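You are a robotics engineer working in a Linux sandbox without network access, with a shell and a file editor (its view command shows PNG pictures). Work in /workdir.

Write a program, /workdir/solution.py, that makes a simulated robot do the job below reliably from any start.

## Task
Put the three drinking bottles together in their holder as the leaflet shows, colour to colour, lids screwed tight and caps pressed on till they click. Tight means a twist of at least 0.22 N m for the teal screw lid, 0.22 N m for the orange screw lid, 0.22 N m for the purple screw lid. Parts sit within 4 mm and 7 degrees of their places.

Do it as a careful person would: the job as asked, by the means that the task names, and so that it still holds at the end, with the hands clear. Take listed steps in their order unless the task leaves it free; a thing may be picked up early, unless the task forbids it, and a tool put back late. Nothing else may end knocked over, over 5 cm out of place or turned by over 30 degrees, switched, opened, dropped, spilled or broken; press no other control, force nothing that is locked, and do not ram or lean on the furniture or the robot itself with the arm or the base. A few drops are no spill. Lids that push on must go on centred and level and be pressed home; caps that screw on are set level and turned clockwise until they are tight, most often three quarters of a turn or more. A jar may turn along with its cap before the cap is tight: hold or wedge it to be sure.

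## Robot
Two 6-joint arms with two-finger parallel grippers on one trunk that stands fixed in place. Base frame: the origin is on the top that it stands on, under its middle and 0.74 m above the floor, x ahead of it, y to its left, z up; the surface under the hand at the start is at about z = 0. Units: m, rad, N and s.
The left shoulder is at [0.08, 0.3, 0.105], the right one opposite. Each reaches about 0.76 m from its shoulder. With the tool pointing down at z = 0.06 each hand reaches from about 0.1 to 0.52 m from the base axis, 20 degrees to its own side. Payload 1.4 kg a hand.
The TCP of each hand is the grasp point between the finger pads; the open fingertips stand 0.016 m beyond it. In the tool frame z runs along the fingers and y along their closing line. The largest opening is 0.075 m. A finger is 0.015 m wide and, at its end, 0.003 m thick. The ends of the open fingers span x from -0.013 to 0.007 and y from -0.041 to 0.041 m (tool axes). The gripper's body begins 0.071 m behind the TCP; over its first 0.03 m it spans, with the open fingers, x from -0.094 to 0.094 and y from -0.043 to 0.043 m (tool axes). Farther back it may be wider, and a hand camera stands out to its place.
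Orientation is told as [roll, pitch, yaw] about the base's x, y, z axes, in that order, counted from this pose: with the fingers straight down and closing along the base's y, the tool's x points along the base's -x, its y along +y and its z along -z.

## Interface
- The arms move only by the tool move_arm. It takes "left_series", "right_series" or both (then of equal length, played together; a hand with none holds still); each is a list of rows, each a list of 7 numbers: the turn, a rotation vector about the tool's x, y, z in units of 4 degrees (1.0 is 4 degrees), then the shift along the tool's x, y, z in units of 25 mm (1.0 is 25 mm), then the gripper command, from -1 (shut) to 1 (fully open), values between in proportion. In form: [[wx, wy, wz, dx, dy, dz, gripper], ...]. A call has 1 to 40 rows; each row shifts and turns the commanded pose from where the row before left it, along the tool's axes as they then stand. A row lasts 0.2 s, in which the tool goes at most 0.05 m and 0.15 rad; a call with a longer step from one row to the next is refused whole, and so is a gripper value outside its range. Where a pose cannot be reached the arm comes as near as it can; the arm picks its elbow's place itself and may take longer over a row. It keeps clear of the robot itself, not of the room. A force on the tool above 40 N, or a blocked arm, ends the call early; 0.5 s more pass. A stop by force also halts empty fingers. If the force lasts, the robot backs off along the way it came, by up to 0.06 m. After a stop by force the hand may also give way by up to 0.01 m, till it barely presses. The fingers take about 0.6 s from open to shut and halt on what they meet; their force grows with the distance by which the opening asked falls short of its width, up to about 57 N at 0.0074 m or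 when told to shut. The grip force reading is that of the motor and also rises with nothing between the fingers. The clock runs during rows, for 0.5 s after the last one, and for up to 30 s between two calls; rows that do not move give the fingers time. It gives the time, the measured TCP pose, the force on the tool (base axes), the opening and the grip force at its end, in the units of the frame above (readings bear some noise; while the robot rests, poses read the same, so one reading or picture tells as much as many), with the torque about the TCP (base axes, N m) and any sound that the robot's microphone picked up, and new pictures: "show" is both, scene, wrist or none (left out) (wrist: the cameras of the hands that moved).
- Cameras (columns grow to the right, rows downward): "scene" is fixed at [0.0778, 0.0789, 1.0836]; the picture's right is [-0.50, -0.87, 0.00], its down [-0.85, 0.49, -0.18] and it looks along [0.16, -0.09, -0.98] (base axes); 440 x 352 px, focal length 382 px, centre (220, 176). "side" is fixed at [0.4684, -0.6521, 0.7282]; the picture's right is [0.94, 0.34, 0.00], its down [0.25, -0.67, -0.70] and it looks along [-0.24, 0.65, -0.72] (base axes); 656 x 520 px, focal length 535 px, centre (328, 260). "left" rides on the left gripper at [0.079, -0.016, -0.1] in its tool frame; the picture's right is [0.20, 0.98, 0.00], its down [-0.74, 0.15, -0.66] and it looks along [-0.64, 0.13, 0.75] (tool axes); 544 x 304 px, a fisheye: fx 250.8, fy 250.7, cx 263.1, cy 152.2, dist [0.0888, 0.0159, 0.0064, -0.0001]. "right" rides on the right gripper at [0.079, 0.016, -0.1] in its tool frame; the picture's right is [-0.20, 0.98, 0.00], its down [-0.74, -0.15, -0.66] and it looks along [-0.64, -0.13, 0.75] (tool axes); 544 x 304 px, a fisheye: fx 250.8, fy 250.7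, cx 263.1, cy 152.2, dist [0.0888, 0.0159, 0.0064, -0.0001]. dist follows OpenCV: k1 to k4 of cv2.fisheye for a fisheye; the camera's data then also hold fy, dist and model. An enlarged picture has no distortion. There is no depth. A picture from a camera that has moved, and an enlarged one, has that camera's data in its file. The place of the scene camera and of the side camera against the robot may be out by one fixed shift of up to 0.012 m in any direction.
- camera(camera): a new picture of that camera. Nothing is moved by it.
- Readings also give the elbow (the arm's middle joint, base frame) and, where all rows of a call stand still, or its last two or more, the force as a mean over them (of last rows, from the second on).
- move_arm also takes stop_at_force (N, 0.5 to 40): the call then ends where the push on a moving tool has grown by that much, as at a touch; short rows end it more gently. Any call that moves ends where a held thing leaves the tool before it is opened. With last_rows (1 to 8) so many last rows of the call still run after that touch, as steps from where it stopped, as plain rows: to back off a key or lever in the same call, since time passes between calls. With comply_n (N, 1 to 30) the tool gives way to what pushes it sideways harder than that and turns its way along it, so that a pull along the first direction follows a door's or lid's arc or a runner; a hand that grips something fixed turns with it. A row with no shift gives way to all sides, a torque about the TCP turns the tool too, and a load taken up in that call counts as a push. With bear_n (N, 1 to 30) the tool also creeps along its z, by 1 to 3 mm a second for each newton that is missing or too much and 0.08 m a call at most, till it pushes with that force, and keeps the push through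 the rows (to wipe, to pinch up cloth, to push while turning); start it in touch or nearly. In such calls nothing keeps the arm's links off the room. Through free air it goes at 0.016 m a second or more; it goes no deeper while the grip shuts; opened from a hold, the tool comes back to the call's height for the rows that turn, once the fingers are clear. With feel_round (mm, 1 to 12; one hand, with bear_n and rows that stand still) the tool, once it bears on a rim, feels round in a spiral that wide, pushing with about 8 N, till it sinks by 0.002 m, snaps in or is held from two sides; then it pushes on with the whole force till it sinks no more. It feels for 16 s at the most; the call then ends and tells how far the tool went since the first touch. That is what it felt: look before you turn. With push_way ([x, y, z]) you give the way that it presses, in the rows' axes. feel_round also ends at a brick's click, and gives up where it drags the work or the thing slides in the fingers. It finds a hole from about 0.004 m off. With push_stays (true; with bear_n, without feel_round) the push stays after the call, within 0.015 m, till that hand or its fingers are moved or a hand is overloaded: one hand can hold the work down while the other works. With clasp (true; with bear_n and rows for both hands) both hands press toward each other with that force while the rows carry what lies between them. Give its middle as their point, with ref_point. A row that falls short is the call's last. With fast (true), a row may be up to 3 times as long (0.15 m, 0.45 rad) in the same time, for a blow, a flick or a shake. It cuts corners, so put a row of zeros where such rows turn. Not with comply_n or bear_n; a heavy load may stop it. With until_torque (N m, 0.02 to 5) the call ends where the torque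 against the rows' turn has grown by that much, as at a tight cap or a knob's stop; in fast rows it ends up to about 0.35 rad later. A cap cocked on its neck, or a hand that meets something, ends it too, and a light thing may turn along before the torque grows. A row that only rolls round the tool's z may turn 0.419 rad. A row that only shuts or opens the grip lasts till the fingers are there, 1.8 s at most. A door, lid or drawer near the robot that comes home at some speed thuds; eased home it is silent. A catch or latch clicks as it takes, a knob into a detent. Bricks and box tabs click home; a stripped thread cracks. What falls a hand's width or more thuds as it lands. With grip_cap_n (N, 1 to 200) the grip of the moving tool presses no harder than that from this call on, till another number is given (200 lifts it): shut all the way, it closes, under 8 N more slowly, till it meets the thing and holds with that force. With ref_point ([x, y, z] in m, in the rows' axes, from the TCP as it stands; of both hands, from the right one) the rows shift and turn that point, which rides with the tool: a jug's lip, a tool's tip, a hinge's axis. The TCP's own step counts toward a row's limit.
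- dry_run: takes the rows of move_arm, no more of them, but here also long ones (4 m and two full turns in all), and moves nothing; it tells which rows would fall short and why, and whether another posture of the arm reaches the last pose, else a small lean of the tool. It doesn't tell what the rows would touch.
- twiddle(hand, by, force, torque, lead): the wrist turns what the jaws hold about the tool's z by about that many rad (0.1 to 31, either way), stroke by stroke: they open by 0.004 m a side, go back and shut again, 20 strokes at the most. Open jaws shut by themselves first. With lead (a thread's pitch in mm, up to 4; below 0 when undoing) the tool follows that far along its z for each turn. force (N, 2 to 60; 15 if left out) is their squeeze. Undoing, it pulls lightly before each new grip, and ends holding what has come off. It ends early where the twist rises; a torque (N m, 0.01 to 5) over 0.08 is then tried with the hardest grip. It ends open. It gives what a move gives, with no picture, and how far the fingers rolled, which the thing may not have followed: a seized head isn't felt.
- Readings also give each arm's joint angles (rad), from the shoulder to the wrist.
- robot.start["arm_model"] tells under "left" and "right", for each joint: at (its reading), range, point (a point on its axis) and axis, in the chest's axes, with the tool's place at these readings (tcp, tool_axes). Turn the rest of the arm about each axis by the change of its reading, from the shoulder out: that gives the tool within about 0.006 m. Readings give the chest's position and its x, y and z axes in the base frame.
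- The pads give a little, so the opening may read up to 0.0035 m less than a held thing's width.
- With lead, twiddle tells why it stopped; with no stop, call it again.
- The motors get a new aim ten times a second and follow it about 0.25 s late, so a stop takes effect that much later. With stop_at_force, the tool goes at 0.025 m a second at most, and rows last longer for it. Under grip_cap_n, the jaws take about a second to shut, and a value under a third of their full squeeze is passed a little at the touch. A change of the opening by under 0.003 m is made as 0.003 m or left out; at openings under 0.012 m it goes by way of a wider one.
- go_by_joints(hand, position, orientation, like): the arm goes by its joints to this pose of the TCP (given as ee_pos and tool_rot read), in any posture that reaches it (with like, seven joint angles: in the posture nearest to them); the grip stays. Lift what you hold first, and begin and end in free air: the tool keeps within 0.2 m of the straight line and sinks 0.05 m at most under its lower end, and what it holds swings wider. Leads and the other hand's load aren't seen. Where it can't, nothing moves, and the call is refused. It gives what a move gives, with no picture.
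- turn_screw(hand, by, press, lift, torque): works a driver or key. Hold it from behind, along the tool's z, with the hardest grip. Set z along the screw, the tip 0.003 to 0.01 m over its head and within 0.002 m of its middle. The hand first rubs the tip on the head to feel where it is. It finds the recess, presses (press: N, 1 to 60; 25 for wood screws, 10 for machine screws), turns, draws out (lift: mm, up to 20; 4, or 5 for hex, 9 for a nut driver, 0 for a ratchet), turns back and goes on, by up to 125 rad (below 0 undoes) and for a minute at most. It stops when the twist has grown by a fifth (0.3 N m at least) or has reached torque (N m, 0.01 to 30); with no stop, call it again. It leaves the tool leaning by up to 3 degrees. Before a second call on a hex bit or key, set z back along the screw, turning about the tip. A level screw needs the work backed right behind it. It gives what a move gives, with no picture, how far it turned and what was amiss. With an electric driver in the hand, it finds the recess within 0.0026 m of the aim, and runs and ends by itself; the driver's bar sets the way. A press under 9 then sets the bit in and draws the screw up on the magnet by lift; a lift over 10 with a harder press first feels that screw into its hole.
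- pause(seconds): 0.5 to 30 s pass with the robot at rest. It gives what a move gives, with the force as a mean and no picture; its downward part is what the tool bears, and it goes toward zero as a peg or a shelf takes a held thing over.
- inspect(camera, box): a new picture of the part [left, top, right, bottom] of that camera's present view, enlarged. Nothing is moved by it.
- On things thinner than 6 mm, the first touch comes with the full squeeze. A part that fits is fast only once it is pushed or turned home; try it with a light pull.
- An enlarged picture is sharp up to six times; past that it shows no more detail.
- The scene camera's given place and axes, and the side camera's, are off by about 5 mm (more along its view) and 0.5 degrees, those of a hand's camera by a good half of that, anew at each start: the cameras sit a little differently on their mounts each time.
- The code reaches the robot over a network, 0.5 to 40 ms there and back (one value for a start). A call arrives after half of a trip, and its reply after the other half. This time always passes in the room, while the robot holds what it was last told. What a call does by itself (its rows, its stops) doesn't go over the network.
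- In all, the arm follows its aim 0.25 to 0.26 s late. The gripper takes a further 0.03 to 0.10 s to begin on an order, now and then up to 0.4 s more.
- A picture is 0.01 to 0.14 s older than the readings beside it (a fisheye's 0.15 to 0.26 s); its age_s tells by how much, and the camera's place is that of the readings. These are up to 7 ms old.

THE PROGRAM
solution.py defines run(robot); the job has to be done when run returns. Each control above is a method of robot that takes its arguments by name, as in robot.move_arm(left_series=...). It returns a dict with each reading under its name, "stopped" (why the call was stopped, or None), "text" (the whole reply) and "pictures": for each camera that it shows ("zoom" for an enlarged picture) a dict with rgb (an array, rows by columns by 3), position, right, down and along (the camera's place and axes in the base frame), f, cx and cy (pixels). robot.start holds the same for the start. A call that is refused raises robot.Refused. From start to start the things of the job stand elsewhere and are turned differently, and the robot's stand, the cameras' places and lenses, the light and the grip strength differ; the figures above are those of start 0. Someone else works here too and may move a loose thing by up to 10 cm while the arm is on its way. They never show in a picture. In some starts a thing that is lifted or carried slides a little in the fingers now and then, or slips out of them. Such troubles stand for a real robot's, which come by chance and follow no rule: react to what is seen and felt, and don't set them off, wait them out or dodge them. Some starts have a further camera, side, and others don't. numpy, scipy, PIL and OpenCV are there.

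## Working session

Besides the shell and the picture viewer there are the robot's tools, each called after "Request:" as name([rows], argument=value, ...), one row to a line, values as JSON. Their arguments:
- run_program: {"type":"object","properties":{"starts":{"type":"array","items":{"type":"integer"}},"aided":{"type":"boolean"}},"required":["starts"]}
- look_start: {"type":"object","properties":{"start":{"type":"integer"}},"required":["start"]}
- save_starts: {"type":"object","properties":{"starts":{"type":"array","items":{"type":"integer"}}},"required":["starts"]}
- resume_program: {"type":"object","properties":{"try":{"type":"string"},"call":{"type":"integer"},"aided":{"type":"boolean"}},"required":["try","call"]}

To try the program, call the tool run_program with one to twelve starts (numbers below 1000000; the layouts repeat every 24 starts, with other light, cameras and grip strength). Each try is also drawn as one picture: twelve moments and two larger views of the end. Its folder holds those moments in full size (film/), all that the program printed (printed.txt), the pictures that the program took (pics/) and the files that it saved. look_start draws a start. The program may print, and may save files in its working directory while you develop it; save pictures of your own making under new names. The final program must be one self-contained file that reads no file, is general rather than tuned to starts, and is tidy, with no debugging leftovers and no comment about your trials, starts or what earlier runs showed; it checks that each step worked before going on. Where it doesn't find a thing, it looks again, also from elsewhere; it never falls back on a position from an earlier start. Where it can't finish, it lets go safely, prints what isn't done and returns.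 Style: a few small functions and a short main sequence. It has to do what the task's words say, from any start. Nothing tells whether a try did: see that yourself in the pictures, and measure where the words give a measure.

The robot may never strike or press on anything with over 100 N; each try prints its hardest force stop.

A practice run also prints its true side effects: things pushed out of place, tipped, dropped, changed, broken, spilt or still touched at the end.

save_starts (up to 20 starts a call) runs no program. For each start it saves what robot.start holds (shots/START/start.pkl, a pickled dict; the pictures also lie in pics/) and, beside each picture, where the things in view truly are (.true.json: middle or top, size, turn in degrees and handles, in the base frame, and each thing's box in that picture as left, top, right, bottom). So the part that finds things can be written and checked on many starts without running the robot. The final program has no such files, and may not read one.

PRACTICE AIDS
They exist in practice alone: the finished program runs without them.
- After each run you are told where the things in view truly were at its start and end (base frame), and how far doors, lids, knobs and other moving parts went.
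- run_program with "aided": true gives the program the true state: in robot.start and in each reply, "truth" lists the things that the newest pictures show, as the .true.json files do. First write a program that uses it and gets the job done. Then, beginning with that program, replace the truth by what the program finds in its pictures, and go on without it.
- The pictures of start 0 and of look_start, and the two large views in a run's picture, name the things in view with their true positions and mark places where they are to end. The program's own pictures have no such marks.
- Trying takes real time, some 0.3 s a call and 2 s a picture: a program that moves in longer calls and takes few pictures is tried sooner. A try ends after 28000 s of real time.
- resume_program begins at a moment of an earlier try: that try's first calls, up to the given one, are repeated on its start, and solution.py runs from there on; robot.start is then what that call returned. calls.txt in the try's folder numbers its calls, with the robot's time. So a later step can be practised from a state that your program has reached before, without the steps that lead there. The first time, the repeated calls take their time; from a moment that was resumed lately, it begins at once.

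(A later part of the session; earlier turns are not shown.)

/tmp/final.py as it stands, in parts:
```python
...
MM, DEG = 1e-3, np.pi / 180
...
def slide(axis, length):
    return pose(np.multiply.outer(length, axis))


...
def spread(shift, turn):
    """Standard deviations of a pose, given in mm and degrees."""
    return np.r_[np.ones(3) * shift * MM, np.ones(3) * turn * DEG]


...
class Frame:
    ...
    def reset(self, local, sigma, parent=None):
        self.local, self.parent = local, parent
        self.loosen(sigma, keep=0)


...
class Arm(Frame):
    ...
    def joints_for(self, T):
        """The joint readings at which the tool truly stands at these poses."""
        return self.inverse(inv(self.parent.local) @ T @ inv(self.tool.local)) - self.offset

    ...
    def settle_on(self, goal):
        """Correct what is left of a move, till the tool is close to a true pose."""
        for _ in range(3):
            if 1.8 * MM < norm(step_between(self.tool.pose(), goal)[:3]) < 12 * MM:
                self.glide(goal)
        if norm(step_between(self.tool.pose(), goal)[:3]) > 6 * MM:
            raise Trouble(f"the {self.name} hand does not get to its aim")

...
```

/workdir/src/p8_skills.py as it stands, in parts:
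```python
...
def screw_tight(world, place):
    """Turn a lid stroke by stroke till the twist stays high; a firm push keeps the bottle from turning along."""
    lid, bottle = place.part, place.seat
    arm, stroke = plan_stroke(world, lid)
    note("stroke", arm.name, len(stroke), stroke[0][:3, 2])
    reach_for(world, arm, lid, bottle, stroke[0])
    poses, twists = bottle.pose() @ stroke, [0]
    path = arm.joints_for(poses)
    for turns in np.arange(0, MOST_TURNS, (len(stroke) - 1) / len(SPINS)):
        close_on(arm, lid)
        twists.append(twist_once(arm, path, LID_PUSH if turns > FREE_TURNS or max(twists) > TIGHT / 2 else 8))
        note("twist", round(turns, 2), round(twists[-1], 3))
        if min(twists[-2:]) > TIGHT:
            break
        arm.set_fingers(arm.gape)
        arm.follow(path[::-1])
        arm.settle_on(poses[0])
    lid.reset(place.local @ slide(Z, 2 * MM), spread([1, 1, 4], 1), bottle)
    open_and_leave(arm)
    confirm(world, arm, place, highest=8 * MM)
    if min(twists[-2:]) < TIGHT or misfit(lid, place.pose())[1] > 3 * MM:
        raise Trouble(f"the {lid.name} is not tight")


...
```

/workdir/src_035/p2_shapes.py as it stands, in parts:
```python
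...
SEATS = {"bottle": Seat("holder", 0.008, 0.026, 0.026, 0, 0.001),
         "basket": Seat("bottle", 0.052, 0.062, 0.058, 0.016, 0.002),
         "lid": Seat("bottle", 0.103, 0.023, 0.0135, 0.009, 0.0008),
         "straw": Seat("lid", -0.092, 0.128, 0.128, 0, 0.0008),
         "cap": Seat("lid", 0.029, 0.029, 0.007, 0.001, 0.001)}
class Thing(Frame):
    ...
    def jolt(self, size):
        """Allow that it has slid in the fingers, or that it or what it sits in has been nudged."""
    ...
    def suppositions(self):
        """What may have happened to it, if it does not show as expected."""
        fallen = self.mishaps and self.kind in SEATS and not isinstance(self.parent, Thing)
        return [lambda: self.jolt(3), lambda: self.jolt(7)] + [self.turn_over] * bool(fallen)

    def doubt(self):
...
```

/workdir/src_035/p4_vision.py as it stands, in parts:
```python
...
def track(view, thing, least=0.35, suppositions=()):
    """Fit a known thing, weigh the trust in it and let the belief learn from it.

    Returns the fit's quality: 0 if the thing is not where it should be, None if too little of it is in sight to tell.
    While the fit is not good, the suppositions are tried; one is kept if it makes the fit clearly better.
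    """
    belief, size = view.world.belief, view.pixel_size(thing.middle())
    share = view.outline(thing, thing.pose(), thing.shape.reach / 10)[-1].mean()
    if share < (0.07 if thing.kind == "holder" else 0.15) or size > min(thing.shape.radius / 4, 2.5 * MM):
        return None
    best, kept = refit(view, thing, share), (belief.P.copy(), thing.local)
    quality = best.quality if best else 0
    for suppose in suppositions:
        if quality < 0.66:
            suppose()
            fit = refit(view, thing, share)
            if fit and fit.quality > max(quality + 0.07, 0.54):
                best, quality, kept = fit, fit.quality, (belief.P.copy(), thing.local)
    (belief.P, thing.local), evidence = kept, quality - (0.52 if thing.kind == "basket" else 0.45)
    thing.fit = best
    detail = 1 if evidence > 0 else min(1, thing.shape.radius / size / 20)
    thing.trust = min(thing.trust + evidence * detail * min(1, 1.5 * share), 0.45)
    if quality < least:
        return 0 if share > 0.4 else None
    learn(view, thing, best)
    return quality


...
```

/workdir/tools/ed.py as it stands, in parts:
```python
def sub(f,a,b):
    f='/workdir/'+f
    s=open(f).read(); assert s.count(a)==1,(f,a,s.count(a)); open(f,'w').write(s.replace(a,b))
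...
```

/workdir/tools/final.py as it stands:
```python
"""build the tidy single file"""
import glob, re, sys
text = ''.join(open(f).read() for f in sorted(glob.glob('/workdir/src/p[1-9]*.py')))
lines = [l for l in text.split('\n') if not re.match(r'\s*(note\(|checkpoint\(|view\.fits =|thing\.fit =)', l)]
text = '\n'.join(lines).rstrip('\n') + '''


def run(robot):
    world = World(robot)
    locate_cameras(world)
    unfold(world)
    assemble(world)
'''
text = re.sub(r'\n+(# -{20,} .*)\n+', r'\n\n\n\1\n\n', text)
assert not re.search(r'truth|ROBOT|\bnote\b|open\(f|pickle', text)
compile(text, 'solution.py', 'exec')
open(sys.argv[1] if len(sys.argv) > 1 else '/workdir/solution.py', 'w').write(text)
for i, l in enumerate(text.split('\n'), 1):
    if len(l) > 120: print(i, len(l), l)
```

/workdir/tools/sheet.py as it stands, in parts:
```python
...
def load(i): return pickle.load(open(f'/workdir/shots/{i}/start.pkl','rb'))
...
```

```bash
cd /workdir && cat > /tmp/f.py <<'E'
import pickle,sys,glob,numpy as np
log=pickle.load(open(sys.argv[1]+'/log.pkl','rb'))
print(type(log), len(log))
e=log[5]
print(type(e), [type(x) for x in e] if isinstance(e,(list,tuple)) else e.keys())
E
python /tmp/f.py runs/035_start69; cat tools/tr.py
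```

```text
<class 'list'> 707
<class 'tuple'> [<class 'str'>, <class 'dict'>, <class 'dict'>, <class 'float'>]
"""tr.py run word [from to]: true places of matching things whenever they change"""
import sys,pickle,numpy as np
L=pickle.load(open(f'/workdir/runs/{sys.argv[1]}/log.pkl','rb'))
a,b=(int(sys.argv[3]),int(sys.argv[4])) if len(sys.argv)>3 else (0,10**9)
seen=[]
for i,(n,k,r,dt) in enumerate(L):
    if a<=i<=b:
        for t in r.get('truth',[]):
            if sys.argv[2] in t['name']:
                c=np.r_[t['centre'],t['tilt']/2000]
                if not any(nm==t['name'] and np.abs(c-x).max()<.0025 for nm,x in seen[-40:]):
                    seen.append((t['name'],c)); print(i,t['name'],t['centre'],'tilt',t['tilt'],'yaw',t['yaw'])
```

```bash
cd /workdir && cat > /tmp/f.py <<'E'
import pickle,sys,glob,numpy as np
log=pickle.load(open(sys.argv[1]+'/log.pkl','rb'))
for i,(n,k,r,dt) in enumerate(log):
    if int(sys.argv[2])<=i<=int(sys.argv[3]) and n=='move_arm':
        h='left' if 'left_series' in k else 'right'
        print(i,len(k[h+'_series']),np.round(r[h+'_wrist_force'],1),np.round(r[h+'_torque'],2),r['stopped'])
E
python /tmp/f.py runs/035_start69 478 498
```

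```text
478 2 [-2.8  2.3 -2.5] [-0.01 -0.02  0.  ] None
479 1 [ 1.5 -1.1  1.6] [0.04 0.02 0.02] None
480 16 [-2.   2.3 26.9] [-0.39 -0.17  0.04] None
481 4 [-6.4  7.2 -5.4] [ 0.   -0.14  0.02] None
482 1 [-1.4  1.7 -2.2] [ 0.01 -0.06  0.01] None
483 13 [ 0.1  0.2 -1.6] [-0.04  0.01 -0.01] None
484 2 [ 0.7  0.5 -0.4] [ 0.    0.03 -0.05] None
485 1 [ 1.8 -1.4  2.3] [0.04 0.05 0.02] None
486 16 [-1.2  0.6 27.7] [-0.04  0.04  0.01] None
487 4 [ 4.9 -6.5  2.4] [ 0.11 -0.05  0.05] None
488 1 [-1.8  1.6 -0.7] [ 0.01  0.   -0.04] None
489 13 [-0.6  0.7 -1.3] [-0.03 -0.01 -0.02] None
490 1 [ 1.3 -0.9  0.3] [ 0.07  0.02 -0.02] None
491 16 [-2.4  0.6 27.8] [-0.09 -0.11  0.48] None
492 4 [-2.7  1.9  0.7] [-0.05 -0.08  0.08] None
493 1 [-0.2 -1.4 -1.2] [-0.01  0.01  0.04] None
494 13 [-1.   0.4 -0.5] [-0.03  0.02 -0.04] None
495 1 [ 0.3 -1.3  1.2] [0.05 0.11 0.  ] None
496 16 [ 1.7 -1.5  3.7] [0.12 0.05 0.02] stopped in row 6 (left hand): the force on the tool passed its limit at 40 N (the readings are from after the stop); the commanded pose is now the measured one
497 2 [ 1.2 -0.6  3.7] [0.11 0.02 0.04] None
498 1 [ 1.1 -1.8  1.8] [ 0.   -0.05  0.03] None
```

```bash
cd /workdir && PYTHONPATH=tools python - <<'E'
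from ed import *
sub('src/p8_skills.py','''    path = arm.joints_for(poses)
    for turns in''','''    path = arm.joints_for(poses)
    lid.reset(place.local @ slide(Z, 2 * MM), spread([1, 1, 4], 1), bottle)
    for turns in''')
sub('src/p8_skills.py','''        arm.settle_on(poses[0])
    lid.reset(place.local @ slide(Z, 2 * MM), spread([1, 1, 4], 1), bottle)
''','''        arm.settle_on(poses[0])
''')
sub('src/p2_shapes.py','''        """What may have happened to it, if it does not show as expected."""
        fallen = self.mishaps and self.kind in SEATS and not isinstance(self.parent, Thing)
        return [lambda: self.jolt(3), lambda: self.jolt(7)] + [self.turn_over] * bool(fallen)
''','''        """What may have happened to it if it does not show as expected, each with the gain in fit that it needs."""
        fallen = self.mishaps and self.kind in SEATS and not self.parent
        return [(lambda: self.jolt(3), 0.07), (lambda: self.jolt(7), 0.07)] + [(self.turn_over, 0.14)] * bool(fallen)
''')
sub('src/p4_vision.py','''    for suppose in suppositions:''','''    for suppose, gain in suppositions:''')
sub('src/p4_vision.py','''max(quality + 0.07, 0.54)''','''max(quality + gain, 0.54)''')
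E
grep -n "suppos" src/*.py dev/*.py; cat src/p7_grasp.py; cat src/p5_plan.py
```

```text
src/p2_shapes.py:200:    def suppositions(self):
src/p4_vision.py:255:def track(view, thing, least=0.35, suppositions=()):
src/p4_vision.py:259:    While the fit is not good, the suppositions are tried; one is kept if it makes the fit clearly better.
src/p4_vision.py:267:    for suppose, gain in suppositions:
src/p4_vision.py:269:            suppose()
src/p6_world.py:61:        return {t: track(view, t, suppositions=t.suppositions() * (t in first)) for t in [*first, *rest] if t.found}


# ---------------------------------------------------------------------------------------------- grasps

# For each part: the heights on its axis at which it may be held, best first; how far short of the axis
# the TCP may stay; and its least and most width there.
Hold = collections.namedtuple("Hold", "heights short least most")
HOLDS = {"bottle": Hold((0.078, 0.06, 0.04, 0.018, 0.107), (0, 0.007), 0.047, 0.058),
         "basket": Hold((0.066, 0.04), (0, 0.007), 0.0406, 0.0476),
         "lid": Hold((0.021, 0.028, 0.012), (0, 0.007), 0.057, 0.057),
         "straw": Hold((0.145, 0.137, 0.105, 0.06), (0, 0.007, 0.0115), 0.008, 0.014),
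         "cap": Hold((0.023, 0.029, 0.013), (0, 0.007), 0.039, 0.039)}
SPINS = spin(Z, around(48))
STAND_OFF, LIFT = 0.06, 0.06
CAP_PUSH, LID_PUSH = 16, 34


def opening_for(part):
    return HOLDS[part.kind].most + 0.014


def grips_on(arm, part):
    """Poses of the tool in the part's axes, with the fingers across it, and how much each is disliked."""
    hold = HOLDS[part.kind]
    rank, tilt, short = grid(range(len(hold.heights)), np.arange(-180, 180, 10) * DEG, hold.short).T
    grips = slide(Z, np.take(hold.heights, rank.astype(int))) @ spin(Y, np.pi - tilt) @ slide(Z, -short)
    hand = arm.links[-1][1]
    free = (part.shape.distance(carry(grips, hand[:, :3])) - hand[:, 3]).min(1) > 8 * MM
    return grips[free], (((tilt - 30 * DEG) / (60 * DEG)) ** 2 / 2 + 0.3 * rank ** 1.5 + 90 * short)[free]


def lifted(part, T, tool, rise):
    """Tool poses raised straight up. After mishaps, a lying part is rather drawn out along steep fingers."""
    drawn = (tool[..., 2:3, 2] < -0.7) & (part.mishaps > 2) & (abs(T[2, 2]) < 0.5)
    return pose(rise * np.where(drawn, -tool[..., :3, 2], Z)) @ tool


def hold_costs(world, arm, part, T, grips, rise, force=0):
    """For each spin of the part at pose T and each grip, the cost of holding it there and above; inf if that fails.

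    With each mishap of the part, tighter spots are dared, at a high cost.
    """
    daring = min(part.mishaps, 3)
    tool = (T @ SPINS)[:, None] @ grips
    raised = [lifted(part, T, tool, height) for height in (rise / 2, rise)]
    q = arm.joints_for(np.array([tool, tool @ slide(Z, -STAND_OFF), *raised]))
    room, costs = slack(q).min(0), np.full(tool.shape[:2], np.inf)
    floor = np.clip(T[2, 3] + T[2, :3] @ part.shape.middle - resting_height(part.shape, T[2, 2]) + BOARD / 2, 0, BOARD)
    tips = tool[..., 2, 3] + 0.016 * tool[..., 2, 2] - np.abs(tool[..., 2, 1]) * opening_for(part) / 2
    able = (room > 0.03 - 0.02 * daring) & (tips > floor) & (tool[..., 2, 2] < 0.2)
    if able.any():
        gaps = functools.partial(clearance, world, arm, skip=[part], sunk=BOARD - floor)
        gap = in_batches(lambda some: gaps(some, opening_for(part)).min(1), q[:, able].swapaxes(0, 1), 40)
        shut = in_batches(lambda some: gaps(some, HOLDS[part.kind].least), q[0, able], 160)
        cramped = 4 * np.maximum(0, 1 - gap / 0.015) ** 2 + np.maximum(0, 3 - gap / MM) + (tips[able] < BOARD + 3 * MM)
        bent = np.abs(q[0, able, 4:]) @ [0.25, 0.1] + np.maximum(0, 1 - room[able] / 0.15) ** 2
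        give, gap = arm.give(q[0, able], force), np.minimum(gap, shut) / MM
        dared = 200 * np.maximum(0, 0.03 - room[able]) + 4 * np.maximum(0, -2 - gap)
        costs[able] = np.where((gap > -2 - daring) & (give < 1), cramped + bent + dared + give ** 2, np.inf)
    return costs


def seat_costs(world, part, place, arm, grips):
    """The same at a part's place, where the hand's camera or else the scene camera should see it go in."""
    seat, foot, eye = SEATS[part.kind], inv(grips @ arm.mount)[:, :3, 3], world.scene.pose()[:3, 3]
    costs = hold_costs(world, arm, part, place.pose(seat.leave), grips, seat.clear + 0.03 - seat.leave,
                       CAP_PUSH * (part.kind == "cap"))
    end_on = norm((grips @ arm.mount)[:, :2, 3], axis=1) < part.shape.radius + 0.012
    blind = end_on | (np.abs(np.arctan2(foot[:, 1], foot[:, 2])) > 0.55 + part.shape.radius / norm(foot, axis=1))
    costs, blind = costs + 1.5 * end_on, blind & np.isfinite(costs)
    if blind.any():
        centres, radii = arm.balls(arm.joints_for(((place.pose(seat.fit) @ SPINS)[:, None] @ grips)[blind]), 0.02)
        rays = unit(carry(place.pose(seat.fit), 0.02 * radial(around(8))) - eye)
        beside = norm(centres - eye, axis=-1, keepdims=True) ** 2 - ((centres - eye) @ rays.T) ** 2
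        costs[blind] += 3 * (beside < (radii[:, None] + 5 * MM) ** 2).any(1).mean(1)
    return costs


def table_costs(world, part, T, arm, grips):
    return hold_costs(world, arm, part, T, grips, LIFT)


Take = collections.namedtuple("Take", "cost arm grip")


def cheapest(choices, default=(np.inf, None, None)):
    return min(choices, key=lambda choice: choice[0], default=default)


def ways_to_take(world, part, T, asides=(0,)):
    """The costs and grips with which either arm can take a part from a pose; mishaps shuffle them.

    As long as all of them are cramped, the next shift of the hand along the fingers' closing line is tried.
    """
    ways = []
    for aside in asides:
        for arm in world.arms:
            grips, dislike = grips_on(arm, part)
            grips = grips @ slide(Y, aside)
            costs = table_costs(world, part, T, arm, grips)
            costs += dislike + 2 * bool(aside) + min(part.mishaps, 3) * world.random.random(costs.shape[1:])
            able = np.isfinite(costs.min(0))
            if able.any():
                ways.append(Take(costs.min(0)[able], arm, (SPINS[costs.argmin(0)] @ grips)[able]))
        if any(way.cost.min() < 4 for way in ways):
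            break
    return ways


def best_take(ways, end_costs):
    """The cheapest of these ways, given what an arm's grips cost at the other end."""
    totals = [way.cost + end_costs(way.arm, way.grip).min(0) for way in ways]
    return Take(*cheapest((total.min(), way.arm, way.grip[total.argmin()]) for way, total in zip(ways, totals)))


def stopovers(world, part):
    """Poses on the bare table in which a part may be put down, how far it would fall, and the fear that it rolls."""
    (cells, room), random = world.bare, np.random.default_rng(part.mishaps)
    near = (cells[:, 0] > 0.1) & (cells[:, 0] < 0.5) & (np.abs(cells[:, 1]) < 0.5) & (room > 0.025)
    for cell in random.permutation(cells[near])[:400]:
        lean = random.choice({"basket": (0, 86), "straw": (90,)}.get(part.kind, (0, 90))) * DEG
        fall = random.choice((0, 0.016)) if part.mishaps else 0
        T = pose(cell + (resting_height(part.shape, np.cos(lean)) - BOARD / 2) * Z) \
            @ spin(Z, random.uniform(0, 2 * np.pi)) @ spin(Y, lean) @ pose(-part.shape.middle)
        hull = carry(T, part.shape.hull()[:, :3])
        beneath = cdist(carry(T, np.outer((0, 0.5, 1), Z * part.shape.height))[:, :2], cells[:, :2]).argmin(1)
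        if room[beneath].min() > 0.02 and all(t.shape.bulk(carry(inv(t.pose()), hull)).min() > 0.02
                                              for t in world.obstacles() if t is not part):
            yield T, fall, (lean > 0) * (8 if part.kind in ("lid", "cap") else 2) + 400 * fall


def plan_stopover(world, part, ways, place):
    """A stopover from which a part can go on to its place, if it has one: the cost, the first take and the pose."""
    best, tried = (np.inf, None, None), 0
    for T, fall, fear in stopovers(world, part):
        take = best_take(ways, functools.partial(table_costs, world, part, slide(Z, fall) @ T))
        cost = take.cost + fear
        if cost + 1 < best[0]:
            if place:
                cost += best_take(ways_to_take(world, part, T), functools.partial(seat_costs, world, part, place)).cost
            best = cheapest([best, (cost, take, slide(Z, fall) @ T)])
        tried += 1 + 4 * np.isfinite(best[0])
        if tried > 150:
            break
    return best


def plan_stroke(world, lid):
    """The arm, and the tool's poses in the bottle's axes, for the best clockwise stroke on a lid."""
    grips = slide(Z, SEATS["lid"].height + 0.026) @ spin(Y, np.pi - np.arange(0, 41, 5) * DEG)
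    best = (0, None, None)
    for arm in world.arms:
        worth = np.maximum(1 - hold_costs(world, arm, lid, lid.parent.pose(), grips, 0, LID_PUSH) / 2.5, -100)
        runs = np.cumsum([np.roll(worth, k, 0) for k in range(26)], 0)
        length, first, grip = np.unravel_index(runs.argmax(), runs.shape)
        if length >= 3 and runs.max() > best[0]:
            best = runs.max(), arm, SPINS[first - np.arange(length + 1)] @ grips[grip]
    if best[1] is None:
        raise Trouble(f"no room to turn the {lid.name}")
    return best[1:]

# ---------------------------------------------------------------------------------------------- planning

PATH_MARGIN = 0.018


def gap_to_balls(centres, radii, balls, margin):
    points = centres.reshape(-1, 3)
    gap, near = np.ones(len(points)), cdist(points, balls[::4, :3]).min(1) < 0.22
    gap[near] = (cdist(points[near], balls[:, :3]) - balls[:, 3] - margin).min(1)
    return (gap.reshape(centres.shape[:-1]) - radii).min(-1)


def self_clearance(world, arm, q, centres, radii):
    """The gap that an arm's balls leave to the margins within which the robot refuses to near itself."""
    other, hand, sizes = world.other(arm), centres[..., 10:, :], radii[10:]
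    folded = norm(hand[..., None, :] - centres[..., None, :3, :], axis=-1) - sizes[:, None] - radii[:3]
    wrist_out = ((arm.frames(q)[5][..., :3, 3] - arm.foot) * radial(q[..., 0])).sum(-1)
    return np.min([gap_to_balls(centres, radii, POLE, 0.028 + 0.08 * POLE[:, 2]),
                   gap_to_balls(centres, radii, np.c_[other.balls(other.q, other.width)][::2], 0.038),
                   gap_to_balls(hand, sizes, ROUND_FEET, 0), folded.min((-2, -1)) - 0.006, wrist_out - 0.025], 0)


def clearance(world, arm, q, width, load=None, skip=(), sunk=None):
    """For each row of joint angles, the least gap between the arm with its load and all else.

    At a grasp the hand may come closer to the floor, and the fingertips may reach under it by sunk.
    """
    centres, radii = arm.balls(q, width, load)
    points = centres.reshape(-1, 3)
    gap = (world.walls - points[:, :2]).min(1)
    for thing in world.obstacles():
        if thing not in skip and not thing.rides_on(arm):
            near = np.flatnonzero(cdist(points, [thing.middle()])[:, 0] < thing.shape.reach + 0.07)
            gap[near] = np.minimum(gap[near], thing.shape.distance(carry(inv(thing.pose()), points[near])))
    above, own = centres[..., 2] - radii - world.floor, self_clearance(world, arm, q, centres, radii)
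    if sunk is not None:
        above = np.where(radii < 8 * MM, 4 * (above + sunk), 2 * above)
    return np.min([(gap.reshape(above.shape) - radii).min(-1), above[..., 5:].min(-1), np.maximum(own, own / 3)], 0)


def find_path(world, arm, goal):
    """The shortest free way in joint space, through a net of raised, folded and random postures."""
    ends, random = np.array([arm.q, goal]), world.random
    gaps = functools.partial(clearance, world, arm, width=arm.width, load=arm.carried())
    end_gaps, end_places = gaps(ends), arm.tool_at(ends)[:, :3, 3]

    def free(q):
        wanted = (end_gaps - 2 * MM + 0.2 * cdist(arm.tool_at(q)[:, :3, 3], end_places)).min(1)
        return gaps(q) >= np.minimum(wanted, PATH_MARGIN)

    @functools.cache
    def clear(a, b):
        return free(arm.sweep(points[a], points[b], 0.012)).all()

    rise = np.linspace(0, 1, 40)[1:, None]
    raised = ends[:, None] - 0.7 * rise ** 0.7 * np.eye(6)[1] + 0.45 * rise * random.normal(size=(2, 39, 6))
    between = ends[0] + random.random((60, 1)) * (ends[1] - ends[0])
    folded = between + random.random((60, 1)) * (arm.parked - between) * [0, 1, 1, 1, 1, 1]
    points = np.clip(np.vstack([*raised, folded, between + 0.6 * random.normal(size=(60, 6))]), LOWEST, HIGHEST)
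    points = np.vstack([ends, points[free(points)]])
    lengths = cdist(points, points) + 0.15
    for _ in range(400):
        costs, onward = dijkstra(lengths, indices=1, return_predecessors=True)
        if np.isinf(costs[0]):
            break
        route = [0]
        while route[-1] != 1:
            route.append(onward[route[-1]])
        legs = list(zip(route, route[1:]))
        blocked = next((leg for leg in legs if not clear(*leg)), None)
        if not blocked:
            return np.vstack([arm.sweep(points[a], points[b], 0.04) for a, b in legs])
        lengths[blocked] = lengths[blocked[::-1]] = np.inf
        lengths[list(blocked)] += 0.05
    raise Trouble(f"no free way for the {arm.name} arm")


def travel(world, arm, goal):
    stopped = norm(goal - arm.q) > 0.03 and arm.follow(find_path(world, arm, goal), rest=2)
    if stopped:
        raise Trouble(f"the {arm.name} arm did not get there: {stopped}")
```

```bash
cd /workdir && cat src/p1_geometry.py; python tools/final.py /tmp/final.py; python tools/unused.py /tmp/final.py; wc -l /tmp/final.py; tail -25 /tmp/final.py
```

```text
"""Put three drinking bottles together in their holder.

Outline models of the parts are fitted to the pictures. One Kalman filter keeps the places of the parts
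together with the errors of the arms and cameras, so every look also calibrates the robot. Grasps and paths
are searched against that model, and every step is looked at before the next one begins.
Units are m, rad and N; poses are 4 x 4 matrices, and a part's z axis runs from its foot to its top.
"""
import collections
import contextlib
import functools
import itertools

import cv2
import numpy as np
from numpy.linalg import inv, norm, solve
from scipy.sparse.csgraph import dijkstra
from scipy.spatial.distance import cdist
from scipy.spatial.transform import Rotation

X, Y, Z = np.eye(3)
MM, DEG = 1e-3, np.pi / 180


class Trouble(Exception):
    """A step did not work out; the caller looks again and tries anew."""


# ---------------------------------------------------------------------------------------------- geometry

def unit(v):
    return v / (norm(v, axis=-1, keepdims=True) + 1e-12)


def pose(shift=(0, 0, 0), turn=(0, 0, 0)):
    """Poses from shifts and rotation vectors."""
    shift, turn = np.broadcast_arrays(np.array(shift, float), np.array(turn, float))
    T = np.zeros(shift.shape[:-1] + (4, 4))
    T[..., :3, :3] = Rotation.from_rotvec(turn.reshape(-1, 3).copy()).as_matrix().reshape(shift.shape + (3,))
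    T[..., :3, 3], T[..., 3, 3] = shift, 1
    return T


def spin(axis, angle):
    return pose(turn=np.multiply.outer(angle, axis))


def slide(axis, length):
    return pose(np.multiply.outer(length, axis))


def step_between(a, b):
    """Shift and rotation vector, in a's axes, that lead from pose a to pose b."""
    T = inv(a) @ b
    return np.r_[T[:3, 3], Rotation.from_matrix(T[:3, :3]).as_rotvec()]


def stepped(T, step):
    return T @ pose(step[..., :3], step[..., 3:])


def carry(T, points):
    return points @ T[..., :3, :3].swapaxes(-1, -2) + T[..., None, :3, 3]


def adjoint(T):
    R = T[:3, :3]
    return np.block([[R, np.cross(T[:3, 3], R, axis=0)], [np.zeros((3, 3)), R]])


def spun_like(T, like):
    """Pose T, spun about its own z axis so that it is turned as nearly as can be like another."""
    R = T[:3, :3].T @ like[:3, :3]
    return T @ spin(Z, np.arctan2(R[1, 0] - R[0, 1], R[0, 0] + R[1, 1]))


def angle_between(a, b):
    return np.arccos(np.clip((unit(a) * unit(b)).sum(-1), -1, 1))


def grid(*axes):
    return np.stack(np.meshgrid(*axes, indexing="ij"), -1).reshape(-1, len(axes))


def in_batches(function, rows, size):
    """A function of many rows, worked out for a few at a time to keep the memory small."""
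    return np.concatenate([function(rows[k:k + size]) for k in range(0, max(len(rows), 1), size)])


def spread(shift, turn):
    """Standard deviations of a pose, given in mm and degrees."""
    return np.r_[np.ones(3) * shift * MM, np.ones(3) * turn * DEG]


def around(count):
    return (np.arange(count) + 0.5) * 2 * np.pi / count


def radial(angle):
    return np.stack([np.cos(angle), np.sin(angle), np.zeros_like(angle)], -1)


# ---------------------------------------------------------------------------------------------- belief

class Belief:
    """Joint covariance of the small errors of all frames, six numbers each."""

    def __init__(self):
        self.frames, self.P = [], np.zeros((0, 0))

    def add(self, frame):
        self.frames.append(frame)
        self.P = np.pad(self.P, (0, 6))
        return slice(len(self.P) - 6, len(self.P))

    def update(self, H, information, pull):
        """Kalman step in information form for a measurement of H times the errors."""
        gain = self.P @ H.T @ inv(np.eye(len(H)) + information @ H @ self.P @ H.T)
        self.P -= gain @ information @ H @ self.P
        self.P = (self.P + self.P.T) / 2
        for frame, step in zip(self.frames, (gain @ pull).reshape(-1, 6)):
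            frame.correct(step)

    def measure(self, H, value, sigma):
        self.update(H, np.diag(sigma ** -2.0), value / sigma ** 2)


class Frame:
    """An uncertain pose that rides on a parent frame, or on the table if it has none."""

    def __init__(self, belief, local, sigma, parent=None):
        self.belief, self.local, self.parent = belief, local, parent
        self.slot = belief.add(self)
        self.loosen(sigma)

    def pose(self):
        return self.parent.pose() @ self.local if self.parent else self.local

    def rides_on(self, frame):
        return self.parent is frame or self.parent is not None and self.parent.rides_on(frame)

    def correct(self, step):
        self.local = stepped(self.local, step)

    def own_jacobian(self):
        return adjoint(self.pose())

    def jacobian(self):
        """How the frame moves, as a twist in base axes, with each error in the belief."""
        J = self.parent.jacobian() if self.parent else np.zeros((6, len(self.belief.P)))
        J[:, self.slot] += self.own_jacobian()
        return J

    def jacobian_against(self, other):
        return adjoint(inv(self.pose())) @ (self.jacobian() - (other.jacobian() if other else 0))

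    def loosen(self, sigma, keep=1.0):
        P = self.belief.P
        P[self.slot] *= keep
        P[:, self.slot] *= keep
        P[self.slot, self.slot] += np.diag(sigma ** 2)

    def loosen_in(self, axes, sigma):
        """Add doubt that is given in the axes of another pose."""
        A = adjoint(inv(self.pose()) @ axes)
        self.belief.P[self.slot, self.slot] += A * sigma ** 2 @ A.T

    def attach(self, parent):
        """Ride on another frame from now on, without moving."""
        F = np.eye(len(self.belief.P))
        F[self.slot] = self.jacobian_against(parent)
        self.belief.P = F @ self.belief.P @ F.T
        self.local, self.parent = inv(parent.pose()) @ self.pose() if parent else self.pose(), parent

    def reset(self, local, sigma, parent=None):
        self.local, self.parent = local, parent
        self.loosen(sigma, keep=0)
unused ['_']
undefined set()
1867 /tmp/final.py
    park(world, *world.arms)


def unfold(world):
    for arm in world.arms:
        stops = [arm.q, arm.q - 0.6 * np.eye(6)[1], arm.parked * [0, 1, 1, 1, 1, 1], arm.parked]
        arm.follow(np.vstack([arm.sweep(a, b, 0.04) for a, b in zip(stops, stops[1:])]))


def assemble(world):
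    """Go through the leaflet's steps; a second round takes up what could not be done at first."""
    for kind, places in 2 * list(world.places.items()):
        for _ in range(MOST_TRIES):
            if any(place.is_open() for place in places):
                attempt(world, advance, kind, [place for place in places if place.is_open()])
        any(attempt(world, clear_hands) for _ in range(3))
    undone = [place.name for places in world.places.values() for place in places if not place.done]
    print("Not done: " + ", ".join(undone) if undone else "All three bottles are put together.")


def run(robot):
    world = World(robot)
    locate_cameras(world)
    unfold(world)
    assemble(world)
```

```bash
cd /workdir && cp -r src src_036 && python tools/final.py && cp solution.py final_036.py && python -c "import solution"
```

```text
(no output)
```

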